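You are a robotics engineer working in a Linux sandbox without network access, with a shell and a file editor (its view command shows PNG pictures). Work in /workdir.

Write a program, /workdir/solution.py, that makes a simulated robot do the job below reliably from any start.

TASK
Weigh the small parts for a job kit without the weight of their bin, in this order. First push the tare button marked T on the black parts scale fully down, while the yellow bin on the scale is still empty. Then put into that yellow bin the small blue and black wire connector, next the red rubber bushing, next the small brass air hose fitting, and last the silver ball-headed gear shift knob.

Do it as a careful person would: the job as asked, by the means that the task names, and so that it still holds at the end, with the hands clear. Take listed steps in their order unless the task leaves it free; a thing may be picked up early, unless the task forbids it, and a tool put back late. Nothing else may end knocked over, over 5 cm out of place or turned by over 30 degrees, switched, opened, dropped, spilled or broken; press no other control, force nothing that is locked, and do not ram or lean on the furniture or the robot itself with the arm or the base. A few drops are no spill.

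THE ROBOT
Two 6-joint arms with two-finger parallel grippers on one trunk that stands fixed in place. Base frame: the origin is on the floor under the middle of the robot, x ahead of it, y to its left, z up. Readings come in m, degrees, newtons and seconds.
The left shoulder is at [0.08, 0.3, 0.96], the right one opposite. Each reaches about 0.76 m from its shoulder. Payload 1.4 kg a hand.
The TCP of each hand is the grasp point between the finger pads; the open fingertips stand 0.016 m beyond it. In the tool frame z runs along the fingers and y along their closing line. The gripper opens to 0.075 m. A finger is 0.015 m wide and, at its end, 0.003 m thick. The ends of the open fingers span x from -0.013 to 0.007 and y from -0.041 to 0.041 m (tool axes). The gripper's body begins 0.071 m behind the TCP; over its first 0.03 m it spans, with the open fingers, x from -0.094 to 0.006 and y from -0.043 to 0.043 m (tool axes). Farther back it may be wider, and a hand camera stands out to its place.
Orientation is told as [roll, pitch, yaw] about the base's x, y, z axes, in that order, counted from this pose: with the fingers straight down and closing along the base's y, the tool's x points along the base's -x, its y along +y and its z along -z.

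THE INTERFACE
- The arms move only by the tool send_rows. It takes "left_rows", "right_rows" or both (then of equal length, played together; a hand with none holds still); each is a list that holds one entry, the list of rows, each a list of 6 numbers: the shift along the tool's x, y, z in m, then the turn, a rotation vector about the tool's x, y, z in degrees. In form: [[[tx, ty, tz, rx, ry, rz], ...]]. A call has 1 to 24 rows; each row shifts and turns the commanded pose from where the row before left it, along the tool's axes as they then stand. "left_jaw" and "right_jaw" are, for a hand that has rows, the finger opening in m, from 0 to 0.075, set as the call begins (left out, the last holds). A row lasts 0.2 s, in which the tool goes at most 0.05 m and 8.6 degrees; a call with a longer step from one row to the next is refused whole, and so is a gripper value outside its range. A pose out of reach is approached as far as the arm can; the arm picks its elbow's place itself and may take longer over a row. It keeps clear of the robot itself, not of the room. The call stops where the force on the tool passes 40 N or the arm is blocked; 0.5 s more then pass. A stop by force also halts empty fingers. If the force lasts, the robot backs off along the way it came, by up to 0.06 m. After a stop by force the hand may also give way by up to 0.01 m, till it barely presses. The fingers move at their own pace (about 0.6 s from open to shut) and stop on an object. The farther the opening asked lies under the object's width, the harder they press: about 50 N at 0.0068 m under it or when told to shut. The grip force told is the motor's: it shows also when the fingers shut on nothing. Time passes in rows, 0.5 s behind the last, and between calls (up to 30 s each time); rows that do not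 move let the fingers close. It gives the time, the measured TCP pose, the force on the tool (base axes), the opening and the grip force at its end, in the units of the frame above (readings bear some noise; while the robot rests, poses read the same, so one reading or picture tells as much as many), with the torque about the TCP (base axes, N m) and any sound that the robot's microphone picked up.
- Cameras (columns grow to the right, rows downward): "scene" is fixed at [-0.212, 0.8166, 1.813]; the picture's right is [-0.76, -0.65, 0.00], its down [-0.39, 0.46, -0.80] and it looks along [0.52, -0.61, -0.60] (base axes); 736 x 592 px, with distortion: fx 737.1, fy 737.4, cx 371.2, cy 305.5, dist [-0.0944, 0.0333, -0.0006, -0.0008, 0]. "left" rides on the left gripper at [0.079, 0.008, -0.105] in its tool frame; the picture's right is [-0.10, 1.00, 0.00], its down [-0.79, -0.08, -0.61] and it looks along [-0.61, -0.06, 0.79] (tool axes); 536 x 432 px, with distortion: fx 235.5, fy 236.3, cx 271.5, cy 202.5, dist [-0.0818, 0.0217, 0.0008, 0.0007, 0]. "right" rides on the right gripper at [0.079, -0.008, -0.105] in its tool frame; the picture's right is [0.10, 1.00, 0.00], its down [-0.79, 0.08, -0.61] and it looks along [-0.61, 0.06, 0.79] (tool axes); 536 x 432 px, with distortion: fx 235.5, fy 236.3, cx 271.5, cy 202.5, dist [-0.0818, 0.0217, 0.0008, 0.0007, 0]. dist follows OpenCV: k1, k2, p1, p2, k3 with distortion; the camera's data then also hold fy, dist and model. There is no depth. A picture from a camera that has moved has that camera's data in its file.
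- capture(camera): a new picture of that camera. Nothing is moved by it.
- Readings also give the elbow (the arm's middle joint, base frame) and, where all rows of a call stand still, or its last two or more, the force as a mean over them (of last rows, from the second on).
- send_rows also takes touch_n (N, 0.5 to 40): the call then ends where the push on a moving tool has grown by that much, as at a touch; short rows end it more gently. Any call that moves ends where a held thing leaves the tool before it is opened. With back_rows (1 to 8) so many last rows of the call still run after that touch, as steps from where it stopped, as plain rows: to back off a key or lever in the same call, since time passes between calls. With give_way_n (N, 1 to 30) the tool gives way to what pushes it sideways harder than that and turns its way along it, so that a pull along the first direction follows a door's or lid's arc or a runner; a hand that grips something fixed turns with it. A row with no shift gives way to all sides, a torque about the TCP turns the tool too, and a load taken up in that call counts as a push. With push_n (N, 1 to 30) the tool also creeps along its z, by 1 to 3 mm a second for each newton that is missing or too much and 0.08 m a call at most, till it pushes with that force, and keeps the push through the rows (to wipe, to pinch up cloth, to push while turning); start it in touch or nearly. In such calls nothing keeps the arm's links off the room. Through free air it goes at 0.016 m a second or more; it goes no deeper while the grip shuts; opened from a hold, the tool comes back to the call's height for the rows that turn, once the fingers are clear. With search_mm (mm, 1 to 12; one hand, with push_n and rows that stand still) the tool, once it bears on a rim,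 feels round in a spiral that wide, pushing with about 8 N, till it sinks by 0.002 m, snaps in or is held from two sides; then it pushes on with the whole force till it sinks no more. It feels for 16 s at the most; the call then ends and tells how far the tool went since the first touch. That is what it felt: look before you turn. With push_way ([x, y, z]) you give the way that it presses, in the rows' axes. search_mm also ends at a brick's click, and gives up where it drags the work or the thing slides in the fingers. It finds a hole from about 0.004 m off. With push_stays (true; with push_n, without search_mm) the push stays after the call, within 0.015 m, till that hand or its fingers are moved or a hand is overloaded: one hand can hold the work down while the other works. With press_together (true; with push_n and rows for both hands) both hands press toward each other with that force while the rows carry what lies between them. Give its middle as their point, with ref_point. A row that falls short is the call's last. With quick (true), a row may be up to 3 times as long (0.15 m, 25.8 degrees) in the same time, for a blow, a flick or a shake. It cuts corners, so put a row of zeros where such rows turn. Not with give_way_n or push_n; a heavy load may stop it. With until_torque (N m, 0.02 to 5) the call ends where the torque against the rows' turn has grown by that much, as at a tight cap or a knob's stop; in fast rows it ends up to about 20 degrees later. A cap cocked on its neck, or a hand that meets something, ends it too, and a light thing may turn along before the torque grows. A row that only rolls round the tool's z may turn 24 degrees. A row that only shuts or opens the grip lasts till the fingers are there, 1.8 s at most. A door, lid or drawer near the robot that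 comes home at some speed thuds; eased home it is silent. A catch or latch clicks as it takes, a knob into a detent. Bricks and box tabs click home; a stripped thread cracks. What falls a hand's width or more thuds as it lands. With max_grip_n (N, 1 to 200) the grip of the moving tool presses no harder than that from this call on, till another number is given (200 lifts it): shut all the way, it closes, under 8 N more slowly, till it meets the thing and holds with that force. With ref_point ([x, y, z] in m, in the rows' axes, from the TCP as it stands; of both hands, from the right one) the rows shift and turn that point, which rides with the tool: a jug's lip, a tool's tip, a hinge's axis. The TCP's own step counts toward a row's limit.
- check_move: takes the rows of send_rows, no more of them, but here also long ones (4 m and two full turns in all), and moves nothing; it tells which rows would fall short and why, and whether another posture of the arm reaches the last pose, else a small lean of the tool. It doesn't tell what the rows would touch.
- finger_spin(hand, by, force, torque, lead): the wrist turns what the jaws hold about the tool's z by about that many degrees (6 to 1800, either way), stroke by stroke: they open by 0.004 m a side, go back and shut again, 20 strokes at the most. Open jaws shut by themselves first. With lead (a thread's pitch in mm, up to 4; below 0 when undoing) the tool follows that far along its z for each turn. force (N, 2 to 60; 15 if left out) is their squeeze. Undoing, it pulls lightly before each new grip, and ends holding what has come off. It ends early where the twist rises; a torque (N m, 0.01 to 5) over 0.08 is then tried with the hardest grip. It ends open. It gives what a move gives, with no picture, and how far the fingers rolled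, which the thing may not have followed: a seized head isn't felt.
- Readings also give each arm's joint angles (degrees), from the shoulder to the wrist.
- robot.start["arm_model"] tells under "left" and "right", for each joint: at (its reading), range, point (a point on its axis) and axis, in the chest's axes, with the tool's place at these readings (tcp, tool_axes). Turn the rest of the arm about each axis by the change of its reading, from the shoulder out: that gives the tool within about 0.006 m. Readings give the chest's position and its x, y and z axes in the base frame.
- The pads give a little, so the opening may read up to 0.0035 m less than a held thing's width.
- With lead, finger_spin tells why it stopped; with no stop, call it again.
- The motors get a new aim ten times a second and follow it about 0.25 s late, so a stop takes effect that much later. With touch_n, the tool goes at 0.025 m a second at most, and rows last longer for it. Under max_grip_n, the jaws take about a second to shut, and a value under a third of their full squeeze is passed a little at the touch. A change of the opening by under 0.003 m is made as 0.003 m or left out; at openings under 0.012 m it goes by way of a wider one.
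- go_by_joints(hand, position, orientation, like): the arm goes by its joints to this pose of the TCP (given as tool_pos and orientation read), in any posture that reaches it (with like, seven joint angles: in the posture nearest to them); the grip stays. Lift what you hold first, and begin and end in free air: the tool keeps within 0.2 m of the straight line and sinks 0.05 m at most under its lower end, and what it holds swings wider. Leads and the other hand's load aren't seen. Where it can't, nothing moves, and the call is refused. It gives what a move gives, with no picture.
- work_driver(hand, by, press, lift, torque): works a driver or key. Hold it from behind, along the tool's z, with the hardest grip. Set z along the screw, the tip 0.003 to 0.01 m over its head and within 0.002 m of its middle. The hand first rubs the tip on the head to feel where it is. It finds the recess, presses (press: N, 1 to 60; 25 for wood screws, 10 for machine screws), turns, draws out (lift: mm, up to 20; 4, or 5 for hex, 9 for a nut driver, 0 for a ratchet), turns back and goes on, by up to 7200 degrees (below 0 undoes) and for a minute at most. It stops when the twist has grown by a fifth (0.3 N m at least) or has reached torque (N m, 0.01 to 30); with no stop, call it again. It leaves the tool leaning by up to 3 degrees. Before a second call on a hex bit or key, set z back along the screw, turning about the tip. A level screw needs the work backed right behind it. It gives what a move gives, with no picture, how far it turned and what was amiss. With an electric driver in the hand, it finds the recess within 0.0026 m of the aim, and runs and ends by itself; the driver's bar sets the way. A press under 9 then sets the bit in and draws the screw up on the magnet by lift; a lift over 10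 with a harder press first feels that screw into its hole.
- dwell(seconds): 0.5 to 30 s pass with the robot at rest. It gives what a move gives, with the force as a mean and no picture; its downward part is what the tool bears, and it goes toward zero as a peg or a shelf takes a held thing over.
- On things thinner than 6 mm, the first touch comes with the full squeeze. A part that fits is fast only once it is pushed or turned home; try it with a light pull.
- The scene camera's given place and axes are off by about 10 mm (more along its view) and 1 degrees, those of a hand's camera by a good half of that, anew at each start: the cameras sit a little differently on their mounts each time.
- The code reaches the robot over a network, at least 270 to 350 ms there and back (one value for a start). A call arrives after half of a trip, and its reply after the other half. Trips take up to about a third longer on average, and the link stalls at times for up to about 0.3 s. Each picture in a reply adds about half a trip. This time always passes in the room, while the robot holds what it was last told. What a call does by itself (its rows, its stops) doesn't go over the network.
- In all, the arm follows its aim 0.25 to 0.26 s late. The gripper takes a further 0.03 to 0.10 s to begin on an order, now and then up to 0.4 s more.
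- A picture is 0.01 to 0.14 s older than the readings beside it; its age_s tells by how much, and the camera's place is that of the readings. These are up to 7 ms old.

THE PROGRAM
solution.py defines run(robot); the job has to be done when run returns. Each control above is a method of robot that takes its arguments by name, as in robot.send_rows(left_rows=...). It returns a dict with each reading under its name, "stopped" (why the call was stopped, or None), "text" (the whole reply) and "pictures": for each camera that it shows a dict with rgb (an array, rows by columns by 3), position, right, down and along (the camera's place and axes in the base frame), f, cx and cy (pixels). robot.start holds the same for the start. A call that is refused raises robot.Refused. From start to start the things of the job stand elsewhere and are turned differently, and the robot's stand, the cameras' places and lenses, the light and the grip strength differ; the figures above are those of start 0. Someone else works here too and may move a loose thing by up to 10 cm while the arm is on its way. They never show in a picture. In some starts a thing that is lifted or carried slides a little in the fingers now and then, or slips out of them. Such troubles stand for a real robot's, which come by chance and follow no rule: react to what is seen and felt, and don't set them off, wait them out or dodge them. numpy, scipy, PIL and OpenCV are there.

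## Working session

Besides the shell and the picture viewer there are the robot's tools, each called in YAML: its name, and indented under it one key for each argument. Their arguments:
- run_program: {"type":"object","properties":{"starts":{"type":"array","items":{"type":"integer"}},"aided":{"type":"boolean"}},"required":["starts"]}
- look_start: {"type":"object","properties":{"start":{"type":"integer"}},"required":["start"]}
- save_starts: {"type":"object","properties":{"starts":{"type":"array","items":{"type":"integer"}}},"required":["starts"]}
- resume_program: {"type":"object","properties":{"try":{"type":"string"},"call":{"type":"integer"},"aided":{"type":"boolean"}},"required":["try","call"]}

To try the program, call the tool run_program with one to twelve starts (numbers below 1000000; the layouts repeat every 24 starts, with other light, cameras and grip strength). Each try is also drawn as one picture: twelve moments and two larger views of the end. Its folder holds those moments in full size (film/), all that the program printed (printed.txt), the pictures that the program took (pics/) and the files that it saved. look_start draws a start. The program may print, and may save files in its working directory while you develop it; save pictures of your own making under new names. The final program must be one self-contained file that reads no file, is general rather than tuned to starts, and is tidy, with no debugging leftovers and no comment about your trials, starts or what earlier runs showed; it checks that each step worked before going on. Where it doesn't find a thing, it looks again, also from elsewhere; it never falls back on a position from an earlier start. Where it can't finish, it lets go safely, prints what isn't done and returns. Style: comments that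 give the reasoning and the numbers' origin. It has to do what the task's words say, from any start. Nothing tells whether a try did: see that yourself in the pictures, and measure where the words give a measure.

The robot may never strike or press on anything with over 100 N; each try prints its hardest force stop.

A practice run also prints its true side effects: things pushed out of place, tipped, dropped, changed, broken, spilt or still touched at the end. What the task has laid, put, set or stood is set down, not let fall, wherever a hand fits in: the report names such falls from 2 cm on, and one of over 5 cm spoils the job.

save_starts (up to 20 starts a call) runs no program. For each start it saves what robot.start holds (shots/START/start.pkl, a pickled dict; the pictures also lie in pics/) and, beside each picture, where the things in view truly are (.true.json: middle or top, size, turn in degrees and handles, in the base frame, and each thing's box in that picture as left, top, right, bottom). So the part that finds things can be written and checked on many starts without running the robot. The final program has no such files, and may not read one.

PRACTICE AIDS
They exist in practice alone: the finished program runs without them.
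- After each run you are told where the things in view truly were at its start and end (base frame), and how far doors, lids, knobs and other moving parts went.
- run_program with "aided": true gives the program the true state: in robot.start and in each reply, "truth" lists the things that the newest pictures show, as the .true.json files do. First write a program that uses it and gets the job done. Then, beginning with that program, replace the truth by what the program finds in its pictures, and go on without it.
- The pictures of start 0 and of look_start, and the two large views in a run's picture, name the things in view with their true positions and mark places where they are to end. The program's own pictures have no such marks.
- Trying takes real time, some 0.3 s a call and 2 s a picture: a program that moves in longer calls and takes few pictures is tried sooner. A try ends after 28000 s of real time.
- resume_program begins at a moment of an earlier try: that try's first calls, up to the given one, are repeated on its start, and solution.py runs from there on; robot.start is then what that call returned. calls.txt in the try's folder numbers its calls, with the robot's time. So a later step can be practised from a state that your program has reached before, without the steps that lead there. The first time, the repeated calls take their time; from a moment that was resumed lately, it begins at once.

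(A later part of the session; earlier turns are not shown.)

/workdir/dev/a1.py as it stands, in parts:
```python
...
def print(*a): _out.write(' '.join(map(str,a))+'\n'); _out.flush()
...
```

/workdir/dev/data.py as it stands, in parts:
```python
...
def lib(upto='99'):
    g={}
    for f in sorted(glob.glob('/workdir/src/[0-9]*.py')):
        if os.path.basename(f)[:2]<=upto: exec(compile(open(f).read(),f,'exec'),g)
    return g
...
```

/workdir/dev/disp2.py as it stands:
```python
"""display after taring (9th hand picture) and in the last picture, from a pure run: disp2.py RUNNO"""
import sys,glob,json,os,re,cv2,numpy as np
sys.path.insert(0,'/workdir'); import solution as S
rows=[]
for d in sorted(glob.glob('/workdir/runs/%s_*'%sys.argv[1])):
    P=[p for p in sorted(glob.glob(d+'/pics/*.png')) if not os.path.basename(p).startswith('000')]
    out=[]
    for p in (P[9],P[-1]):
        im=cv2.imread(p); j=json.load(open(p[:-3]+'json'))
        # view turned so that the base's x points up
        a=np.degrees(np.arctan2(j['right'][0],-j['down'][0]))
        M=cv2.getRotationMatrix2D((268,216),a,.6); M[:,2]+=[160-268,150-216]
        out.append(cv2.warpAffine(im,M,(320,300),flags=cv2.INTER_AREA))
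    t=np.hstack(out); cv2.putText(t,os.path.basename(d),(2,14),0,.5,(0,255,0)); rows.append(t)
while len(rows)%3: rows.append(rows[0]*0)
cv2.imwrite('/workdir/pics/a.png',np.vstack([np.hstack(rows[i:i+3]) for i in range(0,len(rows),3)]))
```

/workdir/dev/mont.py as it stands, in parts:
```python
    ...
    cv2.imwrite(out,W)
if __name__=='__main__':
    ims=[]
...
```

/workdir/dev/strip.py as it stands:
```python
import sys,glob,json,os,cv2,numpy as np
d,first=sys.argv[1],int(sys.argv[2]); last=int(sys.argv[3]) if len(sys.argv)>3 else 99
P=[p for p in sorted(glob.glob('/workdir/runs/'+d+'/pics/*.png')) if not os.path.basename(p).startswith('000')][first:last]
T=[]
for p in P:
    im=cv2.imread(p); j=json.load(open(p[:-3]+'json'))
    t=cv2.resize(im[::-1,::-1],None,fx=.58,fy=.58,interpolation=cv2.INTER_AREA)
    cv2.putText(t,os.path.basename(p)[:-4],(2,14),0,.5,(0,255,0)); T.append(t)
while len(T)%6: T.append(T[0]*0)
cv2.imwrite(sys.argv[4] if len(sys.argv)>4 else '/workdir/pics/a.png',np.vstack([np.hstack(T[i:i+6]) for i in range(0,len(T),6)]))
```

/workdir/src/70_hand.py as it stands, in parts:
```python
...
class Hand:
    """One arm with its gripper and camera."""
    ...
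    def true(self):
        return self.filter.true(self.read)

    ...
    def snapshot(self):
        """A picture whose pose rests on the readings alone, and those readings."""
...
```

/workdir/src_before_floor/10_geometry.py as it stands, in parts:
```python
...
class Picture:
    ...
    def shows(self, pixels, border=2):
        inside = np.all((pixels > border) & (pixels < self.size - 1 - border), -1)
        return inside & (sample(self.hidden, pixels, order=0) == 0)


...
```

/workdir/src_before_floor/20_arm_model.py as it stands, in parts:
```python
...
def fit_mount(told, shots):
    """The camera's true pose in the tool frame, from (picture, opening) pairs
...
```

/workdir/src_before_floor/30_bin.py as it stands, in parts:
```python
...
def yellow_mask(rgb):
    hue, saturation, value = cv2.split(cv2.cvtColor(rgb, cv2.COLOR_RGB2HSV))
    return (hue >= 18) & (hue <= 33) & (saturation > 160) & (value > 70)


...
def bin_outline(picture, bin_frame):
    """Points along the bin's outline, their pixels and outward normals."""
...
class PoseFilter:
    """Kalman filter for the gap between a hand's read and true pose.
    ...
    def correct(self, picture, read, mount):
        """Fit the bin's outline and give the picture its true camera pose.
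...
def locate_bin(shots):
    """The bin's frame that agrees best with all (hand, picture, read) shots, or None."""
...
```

```bash
cd /workdir; sed -n 1,177p src/20_arm_model.py | grep -n "class \|def " ; sed -n '/class Picture/,/^def /p' src/10_geometry.py; ls shots | head -30; cat dev/data.py | head -40
```

```text
4:class Chain:
11:    def __init__(self, start, side):
29:    def solve(self, rotation, position):
41:        def lean(way):
63:    def angles(self, tool):
66:    def forward(self, angles):
75:    def lifted(self, tool, height):
82:    def room(self, rotation, position):
107:def finger_points(opening, sign, levels, across=2):
118:def hand_silhouette(picture, mount, opening):
130:def finger_outline(picture, mount, opening):
144:def fit_mount(told, shots):
168:        def misses(trial, found=found):
class Picture:
    """A picture with its lens; frame is the camera's pose."""

    def __init__(self, data):
        self.rgb = np.ascontiguousarray(data["rgb"], dtype=np.uint8)
        self.size = np.array(self.rgb.shape[1::-1])
        self.focal = np.array([data["f"], data.get("fy", data["f"])])
        self.centre = np.array([data["cx"], data["cy"]])
        self.dist = np.array(data.get("dist", np.zeros(5)), float)
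        axes = np.c_[data["right"], data["down"], data["along"]]
        self.frame = pose(Rotation.from_matrix(axes).as_matrix(), data["position"])
        self.hidden = np.zeros(self.rgb.shape[:2], np.uint8)  # by the hand
        self.lacks_bin = False  # whether it should show the bin but does not

    def pixels(self, local):
        """Pixels of points given in the camera's own frame."""
        flat = local[..., :2] / np.maximum(local[..., 2:], 1e-3)
        x, y = np.moveaxis(np.clip(flat, -3, 3), -1, 0)
        k1, k2, p1, p2, k3 = self.dist
        r2 = x * x + y * y
        radial = 1 + r2 * (k1 + r2 * (k2 + r2 * k3))
        bent = np.stack([x * radial + 2 * p1 * x * y + p2 * (r2 + 2 * x * x),
                         y * radial + 2 * p2 * x * y + p1 * (r2 + 2 * y * y)], -1)
        return bent * self.focal + self.centre

    def project(self, points):
        return self.pixels(into(self.frame, points))

    def rays(self, pixels):
        lens = np.array([[self.focal[0], 0, self.centre[0]],
                         [0, self.focal[1], self.centre[1]], [0, 0, 1]])
        flat = cv2.undistortPoints(np.asarray(pixels, float).reshape(-1, 1, 2),
                                   lens, self.dist)[:, 0]
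        return unit(np.c_[flat, np.ones(len(flat))]) @ self.frame[:3, :3].T

    def on_level(self, pixels, height):
        """Where the pixels' rays meet a level plane."""
        rays, eye = self.rays(pixels), self.frame[:3, 3]
        return eye + rays * (height - eye[2]) / np.minimum(rays[:, 2:], -1e-3)

    def shows(self, pixels, border=2):
        inside = np.all((pixels > border) & (pixels < self.size - 1 - border), -1)
        return inside & (sample(self.hidden, pixels, order=0) == 0)


def white_balance(rgb):
0
1
10
11
12
13
14
15
16
17
18
19
2
3
4
5
6
7
8
9
import numpy as np
import pickle,glob,sys,os
def lib(upto='99'):
    g={}
    for f in sorted(glob.glob('/workdir/src/[0-9]*.py')):
        if os.path.basename(f)[:2]<=upto: exec(compile(open(f).read(),f,'exec'),g)
    return g
def survey(path):
    L=pickle.load(open(path,'rb')); V={'left':[],'right':[]}; last={}
    for l in L:
        if l[0]=='move': last[l[1]]=l[3]
        if l[0]=='cap' and l[1]!='scene': V[l[1]].append((l[3]['pictures'][l[1]],last[l[1]]))
    return L[0][3],V
def views(Picture,path='/workdir/dev/views.pkl'):
    V=pickle.load(open(path,'rb'))
    for v in V:
        p=Picture.__new__(Picture); p.__dict__=v['pic']; v['pic']=p
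    return V
def dedupe(c):
    return np.array([p for i,p in enumerate(c) if not any(np.linalg.norm(p-q)<0.015 for q in c[i+1:])])
```

save_starts:
  starts: [96052]

```text
shots/96052: start.pkl, pics/000_scene.true.json, pics/000_right.true.json, pics/000_left.true.json
```

```bash
cd /workdir/dev; cat > rp.py <<'E'
"""replay the bin filter on the pictures of a pure run"""
import sys,glob,json,os,pickle
from data import *; globals().update(lib('80'))
from PIL import Image
def load(p):
    j=json.load(open(p[:-3]+'json')); j['rgb']=np.array(Image.open(p).convert('RGB')); return j
class R:
    Refused=Exception
    def __init__(s,n): s.start=pickle.load(open('/workdir/shots/%s/start.pkl'%n,'rb'))
    def capture(s,camera): return {'pictures':{camera:load(s.path)}}
def replay(run,n,openings,upto):
    r=R(n); H={s:Hand(r,s) for s in ('left','right')}
    P=[p for p in sorted(glob.glob('/workdir/runs/%s/pics/*.png'%run)) if not os.path.basename(p).startswith('000')]
    side=lambda p:os.path.basename(p)[4:-4]
    for p in P[:2]:
        r.path=p; h=H[side(p)]; h.mount,sh=fit_mount(h.told,[(h.snapshot()[0],h.opening)])
    shots=[]
    for p in P[2:6]:
        r.path=p; h=H[side(p)]; shots.append((h,*h.snapshot()))
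    B=locate_bin(shots)
    for h in H.values(): h.filter=PoseFilter(h.chain,B)
    for h,p,rd in shots: h.filter.correct(p,rd,h.mount)
    for k,p in enumerate(P[6:upto+1],6):
        r.path=p; h=H[side(p)]; h.reply=dict(h.reply); h.reply[h.side+'_width']=openings.get(k,.075)
        pic,rd=h.snapshot(); before=h.filter.true(rd)@h.mount
        yield k,p,h,pic,rd,before
if __name__=='__main__':
    for k,p,h,pic,rd,before in replay('037_start96052',96052,{7:0,8:0,9:0,11:.032,12:.032,13:.007},13):
        a=h.filter.correct(pic,rd,h.mount); pts,px,_=bin_outline(pic,h.filter.bin_frame)
        print(k,os.path.basename(p),a,pic.shows(px,4).sum(),pic.lacks_bin)
    im=cv2.resize(pic.rgb[...,::-1],None,fx=2,fy=2); m=yellow_mask(pic.rgb)
    for q,s in zip(px,pic.shows(px,4)): cv2.circle(im,(q*2).astype(int).tolist(),2,(0,0,255) if s else (255,0,0),-1)
    cv2.imwrite('/workdir/pics/a.png',np.hstack([im,cv2.resize(np.dstack([m*np.uint8(255)]*3),None,fx=2,fy=2)])[:500])
E
python3 rp.py
```

```text
6 021_right.png 77 77 False
7 025_right.png 130 132 False
8 027_right.png 80 83 False
9 033_right.png 91 93 False
10 037_right.png 109 113 False
11 041_right.png 115 118 False
12 043_right.png 94 96 False
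13 051_right.png 52 75 False
```

View /workdir/pics/a.png

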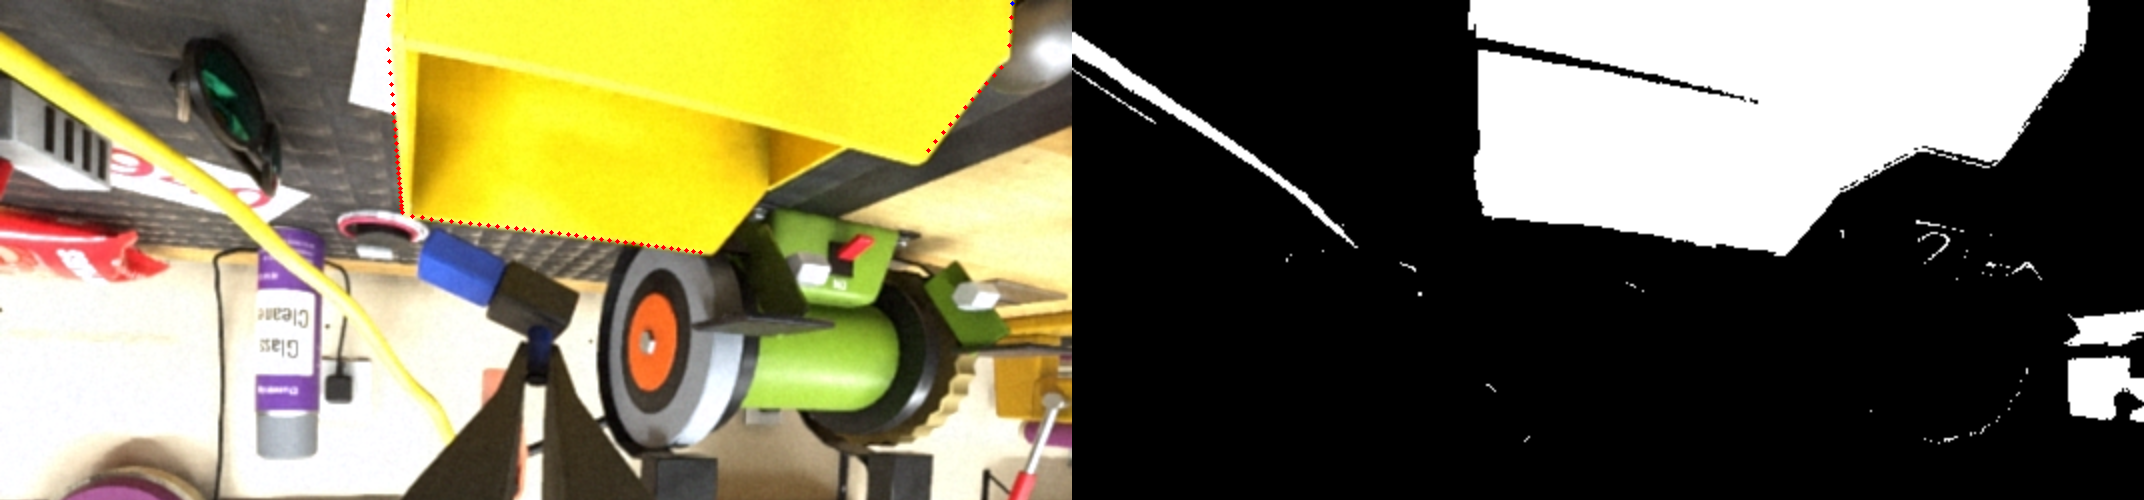

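```bash
cd /workdir; md5sum solution.py; python3 - <<'E'
import random,glob
done={int(d.split('start')[1]) for d in glob.glob('runs/*_start*')}
cov={int(d.split('start')[1])%24 for d in glob.glob('runs/035_*')+glob.glob('runs/037_*')}
left=sorted(set(range(24))-cov); print(left)
random.seed(38); L=[]
for k in left*2:
    n=random.randrange(1000,41000)*24+k; assert n not in done; L.append(n)
print(L)
E
```

```text
9d4b945d6d6e9349240b8e5500d5aef6  solution.py
[2, 8, 9, 12, 17, 18]
[686354, 698792, 183753, 128172, 600305, 752778, 613706, 92696, 980361, 291540, 952961, 565962]
```

run_program:
  starts: [686354,698792,183753,128172,600305,752778,613706,92696,980361,291540,952961,565962]
  aided: false

```text
start 686354: the program ran to its end; ended at 378 s after 144 calls; force stops 0; side effects: none; picture: runs/039_start686354/film.png
truly, at the start (base frame, m): parts scale tare button middle [0.544, -0.015, 0.949], slid to -0.0 (shut 0.0, open 0.002); wire connector middle [0.599, -0.203, 0.947], turned 169.0 degrees; parts bin middle [0.648, 0.04, 0.986], turned 180.0 degrees; sway bar bushing middle [0.562, -0.117, 0.943], turned -106.0 degrees; air fitting middle [0.63, 0.209, 0.949], turned 134.0 degrees; shift knob middle [0.558, 0.198, 0.947], turned 69.0 degrees; onboard air compressor middle [0.72, -0.312, 0.984], turned -170.0 degrees; wheel cleaner bottle middle [0.627, 0.513, 1.042], turned -120.0 degrees; parts scale middle [0.63, 0.04, 0.939], turned -90.0 degrees; vacuum floor nozzle middle [0.744, 0.218, 0.673], turned -90.0 degrees; shop vacuum switch middle [0.632, 0.025, 0.677], turned to -0.0 degrees (shut 0.0, open 50.0); bench grinder switch middle [0.809, 0.315, 0.961], turned to -0.0 degrees (shut 0.0, open 50.0); race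 number card middle [0.703, 0.008, 0.93], its own corners [[0.589, -0.044, 0.931], [0.785, -0.086, 0.93], [0.816, 0.06, 0.93], [0.621, 0.103, 0.93]], 100% lying open; sunglasses middle [0.795, -0.16, 0.95], turned -180.0 degrees
truly, at the end (base frame, m): parts scale tare button middle [0.544, -0.015, 0.949], slid to -0.0 (shut 0.0, open 0.002); wire connector middle [0.659, 0.0, 0.968], turned 122.0 degrees; parts bin middle [0.648, 0.04, 0.985], turned 180.0 degrees; sway bar bushing middle [0.674, 0.032, 0.964], turned -81.0 degrees; air fitting middle [0.646, 0.057, 0.97], turned 115.0 degrees; shift knob middle [0.661, 0.083, 0.968], turned 140.0 degrees; onboard air compressor middle [0.72, -0.312, 0.984], turned -170.0 degrees; wheel cleaner bottle middle [0.627, 0.513, 1.042], turned -120.0 degrees; parts scale middle [0.63, 0.04, 0.939], turned -90.0 degrees; bench grinder switch middle [0.809, 0.315, 0.961], turned to -0.0 degrees (shut 0.0, open 50.0); sunglasses middle [0.795, -0.16, 0.95], turned -180.0 degrees; race number card middle [0.703, 0.008, 0.93], its own corners [[0.589, -0.044, 0.931], [0.785, -0.086, 0.93], [0.816, 0.06, 0.93], [0.621, 0.103, 0.93]], 100% lying open
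truly, parts that move: parts scale tare button slides from 0 (shut) to 2 (open) mm: -0 at the start, -0 to 2 on the way, -0 at the end; shop vacuum switch turns from 0 (shut) to 50 (open) degrees: -0 at the start, -0 to -0 on the way, -0 at the end; bench grinder switch turns from 0 (shut) to 50 (open) degrees: -0 at the start, -0 to -0 on the way, -0 at the end; bench grinder stone turns from 0 (shut) to 360 (open) degrees: 0 at the start, 0 to 0 on the way, 0 at the end; bench grinder wire wheel turns from 0 (shut) to 360 (open) degrees: 0 at the start, 0 to 0 on the way, 0 at the end

start 698792: the program ran to its end; ended at 382 s after 147 calls; force stops 0; side effects: sway bar bushing was let fall 2 cm into its place; picture: runs/039_start698792/film.png
truly, at the start (base frame, m): parts scale tare button middle [0.544, -0.015, 0.949], slid to -0.0 (shut 0.0, open 0.002); wire connector middle [0.555, -0.191, 0.947], turned 172.0 degrees; parts bin middle [0.648, 0.04, 0.986], turned 180.0 degrees; sway bar bushing middle [0.657, -0.19, 0.943], turned -54.0 degrees; air fitting middle [0.652, 0.342, 0.949], turned 43.0 degrees; shift knob middle [0.638, 0.183, 0.947], turned 46.0 degrees; onboard air compressor middle [0.72, -0.312, 0.984], turned -170.0 degrees; wheel cleaner bottle middle [0.627, 0.513, 1.042], turned -120.0 degrees; parts scale middle [0.63, 0.04, 0.939], turned -90.0 degrees; vacuum floor nozzle middle [0.744, 0.218, 0.673], turned -90.0 degrees; shop vacuum switch middle [0.632, 0.025, 0.677], turned to -0.0 degrees (shut 0.0, open 50.0); bench grinder switch middle [0.809, 0.315, 0.961], turned to -0.0 degrees (shut 0.0, open 50.0); race number card middle [0.703, 0.008, 0.93], its own corners [[0.589, -0.044, 0.931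], [0.785, -0.086, 0.93], [0.816, 0.06, 0.93], [0.621, 0.103, 0.93]], 100% lying open; sunglasses middle [0.795, -0.16, 0.95], turned -180.0 degrees
truly, at the end (base frame, m): parts scale tare button middle [0.544, -0.015, 0.949], slid to -0.0 (shut 0.0, open 0.002); wire connector middle [0.681, 0.037, 0.968], turned 117.0 degrees; parts bin middle [0.65, 0.04, 0.985], turned -180.0 degrees; sway bar bushing middle [0.661, 0.013, 0.971], turned -53.0 degrees; air fitting middle [0.676, 0.073, 0.97], turned -35.0 degrees; shift knob middle [0.623, 0.074, 0.965], turned 116.0 degrees; onboard air compressor middle [0.72, -0.312, 0.984], turned -170.0 degrees; wheel cleaner bottle middle [0.627, 0.513, 1.042], turned -120.0 degrees; parts scale middle [0.63, 0.04, 0.939], turned -90.0 degrees; bench grinder switch middle [0.809, 0.315, 0.961], turned to -0.0 degrees (shut 0.0, open 50.0); sunglasses middle [0.795, -0.16, 0.95], turned -180.0 degrees
truly, parts that move: parts scale tare button slides from 0 (shut) to 2 (open) mm: -0 at the start, -0 to 2 on the way, -0 at the end; shop vacuum switch turns from 0 (shut) to 50 (open) degrees: -0 at the start, -0 to -0 on the way, -0 at the end; bench grinder switch turns from 0 (shut) to 50 (open) degrees: -0 at the start, -0 to -0 on the way, -0 at the end; bench grinder stone turns from 0 (shut) to 360 (open) degrees: 0 at the start, 0 to 0 on the way, 0 at the end; bench grinder wire wheel turns from 0 (shut) to 360 (open) degrees: 0 at the start, 0 to 0 on the way, 0 at the end

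start 183753: the program ran to its end; ended at 327 s after 125 calls; force stops 0; side effects: none; picture: runs/039_start183753/film.png
truly, at the start (base frame, m): parts scale tare button middle [0.544, -0.065, 0.949], slid to -0.0 (shut 0.0, open 0.002); wire connector middle [0.569, -0.198, 0.947], turned -167.0 degrees; parts bin middle [0.648, -0.01, 0.986], turned 180.0 degrees; sway bar bushing middle [0.651, -0.169, 0.943], turned 167.0 degrees; air fitting middle [0.616, 0.297, 0.949], turned -88.0 degrees; shift knob middle [0.618, 0.15, 0.947], turned 71.0 degrees; wheel cleaner bottle middle [0.627, 0.463, 1.042], turned -120.0 degrees; onboard air compressor middle [0.72, -0.362, 0.984], turned -170.0 degrees; parts scale middle [0.63, -0.01, 0.939], turned -90.0 degrees; race number card middle [0.703, -0.042, 0.93], its own corners [[0.589, -0.094, 0.931], [0.785, -0.136, 0.93], [0.816, 0.01, 0.93], [0.621, 0.053, 0.93]], 100% lying open; sunglasses middle [0.795, -0.21, 0.95], turned -180.0 degrees; shop vacuum switch middle [0.632, -0.025, 0.677], turned to -0.0 degrees (shut 0.0, open 50.0); bench grinder switch middle [0.809, 0.265, 0.961], turned to -0.0 degrees (shut 0.0, open 50.0); vacuum floor nozzle middle [0.744, 0.168, 0.673], turned -90.0 degrees; bench vise screw handle middle [0.461, 0.72, 0.94], turned to -0.0 degrees (shut -1800.0, open 3600.0)
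truly, at the end (base frame, m): parts scale tare button middle [0.544, -0.065, 0.949], slid to -0.0 (shut 0.0, open 0.002); wire connector middle [0.672, -0.026, 0.968], turned -111.0 degrees; parts bin middle [0.645, -0.012, 0.985], turned -178.0 degrees; sway bar bushing middle [0.662, 0.01, 0.971], turned -171.0 degrees; air fitting middle [0.666, 0.046, 0.97], turned -164.0 degrees; shift knob middle [0.61, 0.023, 0.965], turned 112.0 degrees; wheel cleaner bottle middle [0.627, 0.463, 1.042], turned -120.0 degrees; onboard air compressor middle [0.72, -0.362, 0.984], turned -170.0 degrees; parts scale middle [0.63, -0.01, 0.939], turned -90.0 degrees; bench grinder switch middle [0.809, 0.265, 0.961], turned to -0.0 degrees (shut 0.0, open 50.0); sunglasses middle [0.795, -0.21, 0.95], turned -180.0 degrees; race number card middle [0.703, -0.042, 0.93], its own corners [[0.589, -0.094, 0.931], [0.785, -0.136, 0.93], [0.816, 0.01, 0.93], [0.621, 0.053, 0.93]], 100% lying open
truly, parts that move: parts scale tare button slides from 0 (shut) to 2 (open) mm: -0 at the start, -0 to 2 on the way, -0 at the end; shop vacuum switch turns from 0 (shut) to 50 (open) degrees: -0 at the start, -0 to -0 on the way, -0 at the end; bench grinder switch turns from 0 (shut) to 50 (open) degrees: -0 at the start, -0 to -0 on the way, -0 at the end; bench vise screw handle turns from -1800 (shut) to 3600 (open) degrees: -0 at the start, -0 to -0 on the way, -0 at the end; bench grinder stone turns from 0 (shut) to 360 (open) degrees: 0 at the start, 0 to 0 on the way, 0 at the end; bench grinder wire wheel turns from 0 (shut) to 360 (open) degrees: 0 at the start, 0 to 0 on the way, 0 at the end; bench vise jaw slides from 0 (shut) to 90 (open) mm: 30 at the start, 30 to 30 on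 the way, 30 at the end

start 128172: the program ran to its end; ended at 373 s after 151 calls; force stops 0; side effects: none; picture: runs/039_start128172/film.png
truly, at the start (base frame, m): parts scale tare button middle [0.494, -0.115, 0.949], slid to -0.0 (shut 0.0, open 0.002); wire connector middle [0.497, -0.275, 0.947], turned -147.0 degrees; parts bin middle [0.598, -0.06, 0.986], turned 180.0 degrees; sway bar bushing middle [0.615, -0.271, 0.943], turned 118.0 degrees; air fitting middle [0.616, 0.131, 0.949], turned 89.0 degrees; shift knob middle [0.632, 0.069, 0.947], turned -166.0 degrees; wheel cleaner bottle middle [0.577, 0.413, 1.042], turned -120.0 degrees; parts scale middle [0.58, -0.06, 0.939], turned -90.0 degrees; onboard air compressor middle [0.67, -0.412, 0.984], turned -170.0 degrees; race number card middle [0.653, -0.092, 0.93], its own corners [[0.539, -0.144, 0.931], [0.735, -0.186, 0.93], [0.766, -0.04, 0.93], [0.571, 0.003, 0.93]], 100% lying open; shop vacuum switch middle [0.582, -0.075, 0.677], turned to -0.0 degrees (shut 0.0, open 50.0); sunglasses middle [0.745, -0.26, 0.95], turned -180.0 degrees
truly, at the end (base frame, m): parts scale tare button middle [0.494, -0.115, 0.949], slid to -0.0 (shut 0.0, open 0.002); wire connector middle [0.61, -0.093, 0.968], turned -106.0 degrees; parts bin middle [0.598, -0.06, 0.985], turned 180.0 degrees; sway bar bushing middle [0.619, -0.057, 0.972], turned 126.0 degrees; air fitting middle [0.583, -0.051, 0.97], turned 89.0 degrees; shift knob middle [0.601, -0.017, 0.968], turned 175.0 degrees; wheel cleaner bottle middle [0.577, 0.413, 1.042], turned -120.0 degrees; onboard air compressor middle [0.67, -0.412, 0.984], turned -170.0 degrees; parts scale middle [0.58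, -0.06, 0.939], turned -90.0 degrees; race number card middle [0.653, -0.092, 0.93], its own corners [[0.539, -0.144, 0.931], [0.735, -0.186, 0.93], [0.766, -0.04, 0.93], [0.571, 0.003, 0.93]], 100% lying open; sunglasses middle [0.745, -0.26, 0.95], turned -180.0 degrees; bench grinder switch middle [0.759, 0.215, 0.961], turned to -0.0 degrees (shut 0.0, open 50.0); bench grinder wire wheel middle [0.845, 0.35, 1.045], turned to 0.0 degrees (shut 0.0, open 360.0)
truly, parts that move: parts scale tare button slides from 0 (shut) to 2 (open) mm: -0 at the start, -0 to 2 on the way, -0 at the end; shop vacuum switch turns from 0 (shut) to 50 (open) degrees: -0 at the start, -0 to -0 on the way, -0 at the end; bench grinder switch turns from 0 (shut) to 50 (open) degrees: -0 at the start, -0 to -0 on the way, -0 at the end; bench grinder wire wheel turns from 0 (shut) to 360 (open) degrees: 0 at the start, 0 to 0 on the way, 0 at the end; bench vise jaw slides from 0 (shut) to 90 (open) mm: 30 at the start, 30 to 30 on the way, 30 at the end; bench vise screw handle turns from -1800 (shut) to 3600 (open) degrees: -0 at the start, -0 to -0 on the way, -0 at the end; bench grinder stone turns from 0 (shut) to 360 (open) degrees: 0 at the start, 0 to 0 on the way, 0 at the end

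start 600305: the program ran to its end; ended at 468 s after 180 calls; force stops 0; side effects: none; picture: runs/039_start600305/film.png
truly, at the start (base frame, m): parts scale tare button middle [0.494, -0.015, 0.949], slid to -0.0 (shut 0.0, open 0.002); wire connector middle [0.533, -0.128, 0.947], turned -104.0 degrees; parts bin middle [0.598, 0.04, 0.986], turned 180.0 degrees; sway bar bushing middle [0.623, -0.164, 0.943], turned -127.0 degrees; air fitting middle [0.483, 0.298, 0.949], turned -112.0 degrees; shift knob middle [0.661, 0.182, 0.947], turned 114.0 degrees; onboard air compressor middle [0.67, -0.312, 0.984], turned -170.0 degrees; wheel cleaner bottle middle [0.577, 0.513, 1.042], turned -120.0 degrees; parts scale middle [0.58, 0.04, 0.939], turned -90.0 degrees; vacuum floor nozzle middle [0.694, 0.218, 0.673], turned -90.0 degrees
truly, at the end (base frame, m): parts scale tare button middle [0.494, -0.015, 0.949], slid to -0.0 (shut 0.0, open 0.002); wire connector middle [0.597, 0.002, 0.968], turned -53.0 degrees; parts bin middle [0.598, 0.04, 0.985], turned 180.0 degrees; sway bar bushing middle [0.616, 0.045, 0.964], turned -117.0 degrees; air fitting middle [0.6, 0.073, 0.959], turned -26.0 degrees; shift knob middle [0.612, 0.096, 0.972], turned 153.0 degrees; onboard air compressor middle [0.67, -0.312, 0.984], turned -170.0 degrees; wheel cleaner bottle middle [0.577, 0.513, 1.042], turned -120.0 degrees; parts scale middle [0.58, 0.04, 0.939], turned -90.0 degrees; bench grinder switch middle [0.759, 0.315, 0.961], turned to -0.0 degrees (shut 0.0, open 50.0); sunglasses middle [0.745, -0.16, 0.95], turned -180.0 degrees; race number card middle [0.653, 0.008, 0.93], its own corners [[0.539, -0.044, 0.931], [0.735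, -0.086, 0.93], [0.766, 0.06, 0.93], [0.571, 0.103, 0.93]], 100% lying open; compressor bracket middle [0.689, -0.594, 0.974], turned -165.0 degrees; bench grinder stone middle [0.845, 0.18, 1.045], turned to 0.0 degrees (shut 0.0, open 360.0)
truly, parts that move: parts scale tare button slides from 0 (shut) to 2 (open) mm: -0 at the start, -0 to 2 on the way, -0 at the end; bench grinder switch turns from 0 (shut) to 50 (open) degrees: -0 at the start, -0 to -0 on the way, -0 at the end; bench grinder stone turns from 0 (shut) to 360 (open) degrees: 0 at the start, 0 to 0 on the way, 0 at the end; shop vacuum switch turns from 0 (shut) to 50 (open) degrees: -0 at the start, -0 to -0 on the way, -0 at the end; bench grinder wire wheel turns from 0 (shut) to 360 (open) degrees: 0 at the start, 0 to 0 on the way, 0 at the end

start 752778: the program ran to its end; ended at 368 s after 140 calls; force stops 0; side effects: none; picture: runs/039_start752778/film.png
truly, at the start (base frame, m): parts scale tare button middle [0.444, -0.065, 0.949], slid to -0.0 (shut 0.0, open 0.002); wire connector middle [0.497, -0.236, 0.947], turned 82.0 degrees; parts bin middle [0.548, -0.01, 0.986], turned 180.0 degrees; sway bar bushing middle [0.578, -0.184, 0.943], turned 180.0 degrees; air fitting middle [0.587, 0.283, 0.949], turned -45.0 degrees; shift knob middle [0.585, 0.131, 0.947], turned 102.0 degrees; wheel cleaner bottle middle [0.527, 0.463, 1.042], turned -120.0 degrees; onboard air compressor middle [0.62, -0.362, 0.984], turned -170.0 degrees; parts scale middle [0.53, -0.01, 0.939], turned -90.0 degrees; race number card middle [0.603, -0.042, 0.93], its own corners [[0.489, -0.094, 0.931], [0.685, -0.136, 0.93], [0.716, 0.01, 0.93], [0.521, 0.053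, 0.93]], 100% lying open; sunglasses middle [0.695, -0.21, 0.95], turned -180.0 degrees; bench grinder switch middle [0.709, 0.265, 0.961], turned to -0.0 degrees (shut 0.0, open 50.0); shop vacuum switch middle [0.532, -0.025, 0.677], turned to -0.0 degrees (shut 0.0, open 50.0); vacuum floor nozzle middle [0.644, 0.168, 0.673], turned -90.0 degrees
truly, at the end (base frame, m): parts scale tare button middle [0.444, -0.065, 0.949], slid to -0.0 (shut 0.0, open 0.002); wire connector middle [0.548, -0.058, 0.968], turned 90.0 degrees; parts bin middle [0.548, -0.01, 0.985], turned 180.0 degrees; sway bar bushing middle [0.564, -0.002, 0.964], turned -158.0 degrees; air fitting middle [0.535, 0.013, 0.959], turned -52.0 degrees; shift knob middle [0.551, 0.039, 0.968], turned 161.0 degrees; wheel cleaner bottle middle [0.527, 0.463, 1.042], turned -120.0 degrees; onboard air compressor middle [0.62, -0.362, 0.984], turned -170.0 degrees; bench grinder switch middle [0.709, 0.265, 0.961], turned to -0.0 degrees (shut 0.0, open 50.0); sunglasses middle [0.695, -0.21, 0.95], turned -180.0 degrees; parts scale middle [0.53, -0.01, 0.939], turned -90.0 degrees; race number card middle [0.603, -0.042, 0.93], its own corners [[0.489, -0.094, 0.931], [0.685, -0.136, 0.93], [0.716, 0.01, 0.93], [0.521, 0.053, 0.93]], 100% lying open; bench grinder wire wheel middle [0.795, 0.4, 1.045], turned to 0.0 degrees (shut 0.0, open 360.0); bench grinder stone middle [0.795, 0.13, 1.045], turned to 0.0 degrees (shut 0.0, open 360.0); compressor bracket middle [0.639, -0.644, 0.974], turned -165.0 degrees
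truly, parts that move: parts scale tare button slides from 0 (shut) to 2 (open) mm: -0 at the start, -0 to 2 on the way, -0 at the end; bench grinder switch turns from 0 (shut) to 50 (open) degrees: -0 at the start, -0 to -0 on the way, -0 at the end; shop vacuum switch turns from 0 (shut) to 50 (open) degrees: -0 at the start, -0 to -0 on the way, -0 at the end; bench grinder wire wheel turns from 0 (shut) to 360 (open) degrees: 0 at the start, 0 to 0 on the way, 0 at the end; bench grinder stone turns from 0 (shut) to 360 (open) degrees: 0 at the start, 0 to 0 on the way, 0 at the end; bench vise jaw slides from 0 (shut) to 90 (open) mm: 30 at the start, 30 to 30 on the way, 30 at the end

start 613706: the program ran to its end; ended at 323 s after 124 calls; force stops 0; side effects: none; picture: runs/039_start613706/film.png
truly, at the start (base frame, m): parts scale tare button middle [0.544, -0.015, 0.949], slid to -0.0 (shut 0.0, open 0.002); wire connector middle [0.599, -0.203, 0.947], turned 169.0 degrees; parts bin middle [0.648, 0.04, 0.986], turned 180.0 degrees; sway bar bushing middle [0.562, -0.117, 0.943], turned -106.0 degrees; air fitting middle [0.63, 0.209, 0.949], turned 134.0 degrees; shift knob middle [0.558, 0.198, 0.947], turned 69.0 degrees; onboard air compressor middle [0.72, -0.312, 0.984], turned -170.0 degrees; wheel cleaner bottle middle [0.627, 0.513, 1.042], turned -120.0 degrees; parts scale middle [0.63, 0.04, 0.939], turned -90.0 degrees; vacuum floor nozzle middle [0.744, 0.218, 0.673], turned -90.0 degrees; shop vacuum switch middle [0.632, 0.025, 0.677], turned to -0.0 degrees (shut 0.0, open 50.0); race number card middle [0.703, 0.008, 0.93], its own corners [[0.589, -0.044, 0.931], [0.785, -0.086, 0.93], [0.816,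 0.06, 0.93], [0.621, 0.103, 0.93]], 100% lying open; sunglasses middle [0.795, -0.16, 0.95], turned -180.0 degrees
truly, at the end (base frame, m): parts scale tare button middle [0.544, -0.015, 0.949], slid to -0.0 (shut 0.0, open 0.002); wire connector middle [0.648, 0.003, 0.968], turned 164.0 degrees; parts bin middle [0.647, 0.04, 0.985], turned 180.0 degrees; sway bar bushing middle [0.668, 0.025, 0.971], turned -84.0 degrees; air fitting middle [0.637, 0.056, 0.97], turned 99.0 degrees; shift knob middle [0.661, 0.084, 0.968], turned 127.0 degrees; onboard air compressor middle [0.72, -0.312, 0.984], turned -170.0 degrees; wheel cleaner bottle middle [0.627, 0.513, 1.042], turned -120.0 degrees; parts scale middle [0.63, 0.04, 0.939], turned -90.0 degrees; bench grinder switch middle [0.809, 0.315, 0.961], turned to -0.0 degrees (shut 0.0, open 50.0); sunglasses middle [0.795, -0.16, 0.95], turned -180.0 degrees; race number card middle [0.703, 0.008, 0.93], its own corners [[0.589, -0.044, 0.931], [0.785, -0.086, 0.93], [0.816, 0.06, 0.93], [0.621, 0.103, 0.93]], 100% lying open
truly, parts that move: parts scale tare button slides from 0 (shut) to 2 (open) mm: -0 at the start, -0 to 2 on the way, -0 at the end; shop vacuum switch turns from 0 (shut) to 50 (open) degrees: -0 at the start, -0 to -0 on the way, -0 at the end; bench grinder switch turns from 0 (shut) to 50 (open) degrees: -0 at the start, -0 to -0 on the way, -0 at the end; bench grinder stone turns from 0 (shut) to 360 (open) degrees: 0 at the start, 0 to 0 on the way, 0 at the end; bench grinder wire wheel turns from 0 (shut) to 360 (open) degrees: 0 at the start, 0 to 0 on the way, 0 at the end

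start 92696: the program ran to its end; ended at 332 s after 121 calls; force stops 0; side effects: none; picture: runs/039_start92696/film.png
truly, at the start (base frame, m): parts scale tare button middle [0.544, -0.015, 0.949], slid to -0.0 (shut 0.0, open 0.002); wire connector middle [0.555, -0.191, 0.947], turned 172.0 degrees; parts bin middle [0.648, 0.04, 0.986], turned 180.0 degrees; sway bar bushing middle [0.657, -0.19, 0.943], turned -54.0 degrees; air fitting middle [0.652, 0.342, 0.949], turned 43.0 degrees; shift knob middle [0.638, 0.183, 0.947], turned 46.0 degrees; onboard air compressor middle [0.72, -0.312, 0.984], turned -170.0 degrees; wheel cleaner bottle middle [0.627, 0.513, 1.042], turned -120.0 degrees; parts scale middle [0.63, 0.04, 0.939], turned -90.0 degrees; vacuum floor nozzle middle [0.744, 0.218, 0.673], turned -90.0 degrees; shop vacuum switch middle [0.632, 0.025, 0.677], turned to -0.0 degrees (shut 0.0, open 50.0); bench grinder switch middle [0.809, 0.315, 0.961], turned to -0.0 degrees (shut 0.0, open 50.0); race number card middle [0.703, 0.008, 0.93], its own corners [[0.589, -0.044, 0.931], [0.785, -0.086, 0.93], [0.816, 0.06, 0.93], [0.621, 0.103, 0.93]], 100% lying open; sunglasses middle [0.795, -0.16, 0.95], turned -180.0 degrees
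truly, at the end (base frame, m): parts scale tare button middle [0.544, -0.015, 0.949], slid to -0.0 (shut 0.0, open 0.002); wire connector middle [0.65, -0.02, 0.968], turned -176.0 degrees; parts bin middle [0.648, 0.04, 0.985], turned 180.0 degrees; sway bar bushing middle [0.666, 0.032, 0.964], turned -41.0 degrees; air fitting middle [0.663, 0.066, 0.97], turned 35.0 degrees; shift knob middle [0.623, 0.078, 0.968], turned 105.0 degrees; onboard air compressor middle [0.72, -0.312, 0.984], turned -170.0 degrees; wheel cleaner bottle middle [0.627, 0.513, 1.042], turned -120.0 degrees; parts scale middle [0.63, 0.04, 0.939], turned -90.0 degrees; bench grinder switch middle [0.809, 0.315, 0.961], turned to -0.0 degrees (shut 0.0, open 50.0); sunglasses middle [0.795, -0.16, 0.95], turned -180.0 degrees; race number card middle [0.703, 0.008, 0.93], its own corners [[0.589, -0.044, 0.931], [0.785, -0.086, 0.93], [0.816, 0.06, 0.93], [0.621, 0.103, 0.93]], 100% lying open
truly, parts that move: parts scale tare button slides from 0 (shut) to 2 (open) mm: -0 at the start, -0 to 2 on the way, -0 at the end; shop vacuum switch turns from 0 (shut) to 50 (open) degrees: -0 at the start, -0 to -0 on the way, -0 at the end; bench grinder switch turns from 0 (shut) to 50 (open) degrees: -0 at the start, -0 to -0 on the way, -0 at the end; bench grinder stone turns from 0 (shut) to 360 (open) degrees: 0 at the start, 0 to 0 on the way, 0 at the end; bench grinder wire wheel turns from 0 (shut) to 360 (open) degrees: 0 at the start, 0 to 0 on the way, 0 at the end

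start 980361: the program ran to its end; ended at 346 s after 126 calls; force stops 0; side effects: none; picture: runs/039_start980361/film.png
truly, at the start (base frame, m): parts scale tare button middle [0.544, -0.065, 0.949], slid to -0.0 (shut 0.0, open 0.002); wire connector middle [0.569, -0.198, 0.947], turned -167.0 degrees; parts bin middle [0.648, -0.01, 0.986], turned 180.0 degrees; sway bar bushing middle [0.651, -0.169, 0.943], turned 167.0 degrees; air fitting middle [0.616, 0.297, 0.949], turned -88.0 degrees; shift knob middle [0.618, 0.15, 0.947], turned 71.0 degrees; wheel cleaner bottle middle [0.627, 0.463, 1.042], turned -120.0 degrees; onboard air compressor middle [0.72, -0.362, 0.984], turned -170.0 degrees; parts scale middle [0.63, -0.01, 0.939], turned -90.0 degrees; race number card middle [0.703, -0.042, 0.93], its own corners [[0.589, -0.094, 0.931], [0.785, -0.136, 0.93], [0.816, 0.01, 0.93], [0.621, 0.053, 0.93]], 100% lying open; sunglasses middle [0.795, -0.21, 0.95], turned -180.0 degrees; shop vacuum switch middle [0.632, -0.025, 0.677], turned to -0.0 degrees (shut 0.0, open 50.0); vacuum floor nozzle middle [0.744, 0.168, 0.673], turned -90.0 degrees; bench vise screw handle middle [0.461, 0.72, 0.94], turned to -0.0 degrees (shut -1800.0, open 3600.0)
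truly, at the end (base frame, m): parts scale tare button middle [0.544, -0.065, 0.949], slid to -0.0 (shut 0.0, open 0.002); wire connector middle [0.663, -0.038, 0.968], turned -121.0 degrees; parts bin middle [0.647, -0.01, 0.985], turned -180.0 degrees; sway bar bushing middle [0.659, -0.001, 0.971], turned -173.0 degrees; air fitting middle [0.671, 0.048, 0.97], turned -154.0 degrees; shift knob middle [0.608, 0.025, 0.965], turned 110.0 degrees; wheel cleaner bottle middle [0.627, 0.463, 1.042], turned -120.0 degrees; onboard air compressor middle [0.72, -0.362, 0.984], turned -170.0 degrees; parts scale middle [0.63, -0.01, 0.939], turned -90.0 degrees; bench grinder switch middle [0.809, 0.265, 0.961], turned to -0.0 degrees (shut 0.0, open 50.0); sunglasses middle [0.795, -0.21, 0.95], turned -180.0 degrees; race number card middle [0.703, -0.042, 0.93], its own corners [[0.589, -0.094, 0.931], [0.785, -0.136, 0.93], [0.816, 0.01, 0.93], [0.621, 0.053, 0.93]], 100% lying open
truly, parts that move: parts scale tare button slides from 0 (shut) to 2 (open) mm: -0 at the start, -0 to 2 on the way, -0 at the end; shop vacuum switch turns from 0 (shut) to 50 (open) degrees: -0 at the start, -0 to -0 on the way, -0 at the end; bench vise screw handle turns from -1800 (shut) to 3600 (open) degrees: -0 at the start, -0 to -0 on the way, -0 at the end; bench grinder switch turns from 0 (shut) to 50 (open) degrees: -0 at the start, -0 to -0 on the way, -0 at the end; bench grinder stone turns from 0 (shut) to 360 (open) degrees: 0 at the start, 0 to 0 on the way, 0 at the end; bench grinder wire wheel turns from 0 (shut) to 360 (open) degrees: 0 at the start, 0 to 0 on the way, 0 at the end; bench vise jaw slides from 0 (shut) to 90 (open) mm: 30 at the start, 30 to 30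 on the way, 30 at the end

start 291540: the program ran to its end; ended at 341 s after 139 calls; force stops 0; side effects: none; picture: runs/039_start291540/film.png
truly, at the start (base frame, m): parts scale tare button middle [0.494, -0.115, 0.949], slid to -0.0 (shut 0.0, open 0.002); wire connector middle [0.497, -0.275, 0.947], turned -147.0 degrees; parts bin middle [0.598, -0.06, 0.986], turned 180.0 degrees; sway bar bushing middle [0.615, -0.271, 0.943], turned 118.0 degrees; air fitting middle [0.616, 0.131, 0.949], turned 89.0 degrees; shift knob middle [0.632, 0.069, 0.947], turned -166.0 degrees; wheel cleaner bottle middle [0.577, 0.413, 1.042], turned -120.0 degrees; parts scale middle [0.58, -0.06, 0.939], turned -90.0 degrees; onboard air compressor middle [0.67, -0.412, 0.984], turned -170.0 degrees; bench vise screw handle middle [0.411, 0.67, 0.94], turned to -0.0 degrees (shut -1800.0, open 3600.0); race number card middle [0.653, -0.092, 0.93], its own corners [[0.539, -0.144, 0.931], [0.735, -0.186, 0.93], [0.766, -0.04, 0.93], [0.571, 0.002, 0.93]], 100% lying open; shop vacuum switch middle [0.582, -0.075, 0.677], turned to -0.0 degrees (shut 0.0, open 50.0); bench vise jaw middle [0.5, 0.67, 1.014], slid to 0.03 (shut 0.0, open 0.09); sunglasses middle [0.745, -0.26, 0.95], turned -180.0 degrees
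truly, at the end (base frame, m): parts scale tare button middle [0.494, -0.115, 0.949], slid to -0.0 (shut 0.0, open 0.002); wire connector middle [0.624, -0.105, 0.968], turned -61.0 degrees; parts bin middle [0.598, -0.06, 0.985], turned 180.0 degrees; sway bar bushing middle [0.612, -0.071, 0.972], turned 132.0 degrees; air fitting middle [0.627, -0.053, 0.97], turned 102.0 degrees; shift knob middle [0.598, -0.007, 0.968], turned 153.0 degrees; wheel cleaner bottle middle [0.577, 0.413, 1.042], turned -120.0 degrees; onboard air compressor middle [0.67, -0.412, 0.984], turned -170.0 degrees; parts scale middle [0.58, -0.06, 0.939], turned -90.0 degrees; race number card middle [0.653, -0.092, 0.93], its own corners [[0.539, -0.144, 0.931], [0.735, -0.186, 0.93], [0.766, -0.04, 0.93], [0.571, 0.002, 0.93]], 100% lying open; sunglasses middle [0.745, -0.26, 0.95], turned -180.0 degrees; bench grinder switch middle [0.759, 0.215, 0.961], turned to -0.0 degrees (shut 0.0, open 50.0); bench vise jaw middle [0.5, 0.67, 1.014], slid to 0.03 (shut 0.0, open 0.09); bench vise screw handle middle [0.411, 0.67, 0.94], turned to -0.0 degrees (shut -1800.0, open 3600.0); bench grinder wire wheel middle [0.845, 0.35, 1.045], turned to 0.0 degrees (shut 0.0, open 360.0)
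truly, parts that move: parts scale tare button slides from 0 (shut) to 2 (open) mm: -0 at the start, -0 to 2 on the way, -0 at the end; bench vise screw handle turns from -1800 (shut) to 3600 (open) degrees: -0 at the start, -0 to -0 on the way, -0 at the end; shop vacuum switch turns from 0 (shut) to 50 (open) degrees: -0 at the start, -0 to -0 on the way, -0 at the end; bench vise jaw slides from 0 (shut) to 90 (open) mm: 30 at the start, 30 to 30 on the way, 30 at the end; bench grinder switch turns from 0 (shut) to 50 (open) degrees: -0 at the start, -0 to -0 on the way, -0 at the end; bench grinder wire wheel turns from 0 (shut) to 360 (open) degrees: 0 at the start, 0 to 0 on the way, 0 at the end; bench grinder stone turns from 0 (shut) to 360 (open) degrees: 0 at the start, 0 to 0 on the way, 0 at the end

start 952961: the program ran to its end; ended at 370 s after 145 calls; force stops 0; side effects: none; picture: runs/039_start952961/film.png
truly, at the start (base frame, m): parts scale tare button middle [0.494, -0.015, 0.949], slid to -0.0 (shut 0.0, open 0.002); wire connector middle [0.533, -0.128, 0.947], turned -104.0 degrees; parts bin middle [0.598, 0.04, 0.986], turned 180.0 degrees; sway bar bushing middle [0.623, -0.164, 0.943], turned -127.0 degrees; air fitting middle [0.483, 0.298, 0.949], turned -112.0 degrees; shift knob middle [0.661, 0.182, 0.947], turned 114.0 degrees; onboard air compressor middle [0.67, -0.312, 0.984], turned -170.0 degrees; wheel cleaner bottle middle [0.577, 0.513, 1.042], turned -120.0 degrees; parts scale middle [0.58, 0.04, 0.939], turned -90.0 degrees; shop vacuum switch middle [0.582, 0.025, 0.677], turned to -0.0 degrees (shut 0.0, open 50.0); vacuum floor nozzle middle [0.694, 0.218, 0.673], turned -90.0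 degrees
truly, at the end (base frame, m): parts scale tare button middle [0.494, -0.015, 0.949], slid to -0.0 (shut 0.0, open 0.002); wire connector middle [0.611, -0.008, 0.968], turned 5.0 degrees; parts bin middle [0.598, 0.04, 0.985], turned -180.0 degrees; sway bar bushing middle [0.615, 0.042, 0.964], turned -109.0 degrees; air fitting middle [0.587, 0.071, 0.97], turned -90.0 degrees; shift knob middle [0.607, 0.093, 0.968], turned 158.0 degrees; onboard air compressor middle [0.67, -0.312, 0.984], turned -170.0 degrees; wheel cleaner bottle middle [0.577, 0.513, 1.042], turned -120.0 degrees; parts scale middle [0.58, 0.04, 0.939], turned -90.0 degrees; bench grinder switch middle [0.759, 0.315, 0.961], turned to -0.0 degrees (shut 0.0, open 50.0); sunglasses middle [0.745, -0.16, 0.95], turned -180.0 degrees; race number card middle [0.653, 0.008, 0.93], its own corners [[0.539, -0.044, 0.931], [0.735, -0.086, 0.93], [0.766, 0.06, 0.93], [0.571, 0.103, 0.93]], 100% lying open; compressor bracket middle [0.689, -0.594, 0.974], turned -165.0 degrees; bench grinder stone middle [0.845, 0.18, 1.045], turned to 0.0 degrees (shut 0.0, open 360.0)
truly, parts that move: parts scale tare button slides from 0 (shut) to 2 (open) mm: -0 at the start, -0 to 2 on the way, -0 at the end; shop vacuum switch turns from 0 (shut) to 50 (open) degrees: -0 at the start, -0 to -0 on the way, -0 at the end; bench grinder switch turns from 0 (shut) to 50 (open) degrees: -0 at the start, -0 to -0 on the way, -0 at the end; bench grinder stone turns from 0 (shut) to 360 (open) degrees: 0 at the start, 0 to 0 on the way, 0 at the end; bench grinder wire wheel turns from 0 (shut) to 360 (open) degrees: 0 at the start, 0 to 0 on the way, 0 at the end

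start 565962: the program ran to its end; ended at 423 s after 156 calls; force stops 0; side effects: none; picture: runs/039_start565962/film.png
truly, at the start (base frame, m): parts scale tare button middle [0.444, -0.065, 0.949], slid to -0.0 (shut 0.0, open 0.002); wire connector middle [0.497, -0.236, 0.947], turned 82.0 degrees; parts bin middle [0.548, -0.01, 0.986], turned 180.0 degrees; sway bar bushing middle [0.578, -0.184, 0.943], turned 180.0 degrees; air fitting middle [0.587, 0.283, 0.949], turned -45.0 degrees; shift knob middle [0.585, 0.131, 0.947], turned 102.0 degrees; wheel cleaner bottle middle [0.527, 0.463, 1.042], turned -120.0 degrees; onboard air compressor middle [0.62, -0.362, 0.984], turned -170.0 degrees; parts scale middle [0.53, -0.01, 0.939], turned -90.0 degrees; race number card middle [0.603, -0.042, 0.93], its own corners [[0.489, -0.094, 0.931], [0.685, -0.136, 0.93], [0.716, 0.01, 0.93], [0.521, 0.052, 0.93]], 100% lying open; sunglasses middle [0.695, -0.21, 0.95], turned -180.0 degrees; bench grinder switch middle [0.709, 0.265, 0.961], turned to -0.0 degrees (shut 0.0, open 50.0); shop vacuum switch middle [0.532, -0.025, 0.677], turned to -0.0 degrees (shut 0.0, open 50.0); vacuum floor nozzle middle [0.644, 0.168, 0.673], turned -90.0 degrees
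truly, at the end (base frame, m): parts scale tare button middle [0.444, -0.065, 0.949], slid to -0.0 (shut 0.0, open 0.002); wire connector middle [0.556, -0.064, 0.968], turned 97.0 degrees; parts bin middle [0.549, -0.016, 0.985], turned 178.0 degrees; sway bar bushing middle [0.567, -0.009, 0.964], turned -162.0 degrees; air fitting middle [0.536, 0.056, 0.959], turned -92.0 degrees; shift knob middle [0.548, 0.032, 0.969], turned 163.0 degrees; wheel cleaner bottle middle [0.527, 0.463, 1.042], turned -120.0 degrees; onboard air compressor middle [0.62, -0.362, 0.984], turned -170.0 degrees; bench grinder switch middle [0.709, 0.265, 0.961], turned to -0.0 degrees (shut 0.0, open 50.0); sunglasses middle [0.695, -0.21, 0.95], turned -180.0 degrees; parts scale middle [0.53, -0.01, 0.939], turned -90.0 degrees; race number card middle [0.603, -0.042, 0.93], its own corners [[0.489, -0.094, 0.931], [0.685, -0.136, 0.93], [0.716, 0.01, 0.93], [0.521, 0.052, 0.93]], 100% lying open; bench grinder wire wheel middle [0.795, 0.4, 1.045], turned to 0.0 degrees (shut 0.0, open 360.0); bench grinder stone middle [0.795, 0.13, 1.045], turned to 0.0 degrees (shut 0.0, open 360.0); compressor bracket middle [0.639, -0.644, 0.974], turned -165.0 degrees
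truly, parts that move: parts scale tare button slides from 0 (shut) to 2 (open) mm: -0 at the start, -0 to 2 on the way, -0 at the end; bench grinder switch turns from 0 (shut) to 50 (open) degrees: -0 at the start, -0 to -0 on the way, -0 at the end; shop vacuum switch turns from 0 (shut) to 50 (open) degrees: -0 at the start, -0 to -0 on the way, -0 at the end; bench grinder wire wheel turns from 0 (shut) to 360 (open) degrees: 0 at the start, 0 to 0 on the way, 0 at the end; bench grinder stone turns from 0 (shut) to 360 (open) degrees: 0 at the start, 0 to 0 on the way, 0 at the end; bench vise jaw slides from 0 (shut) to 90 (open) mm: 30 at the start, 30 to 30 on the way, 30 at the end
```

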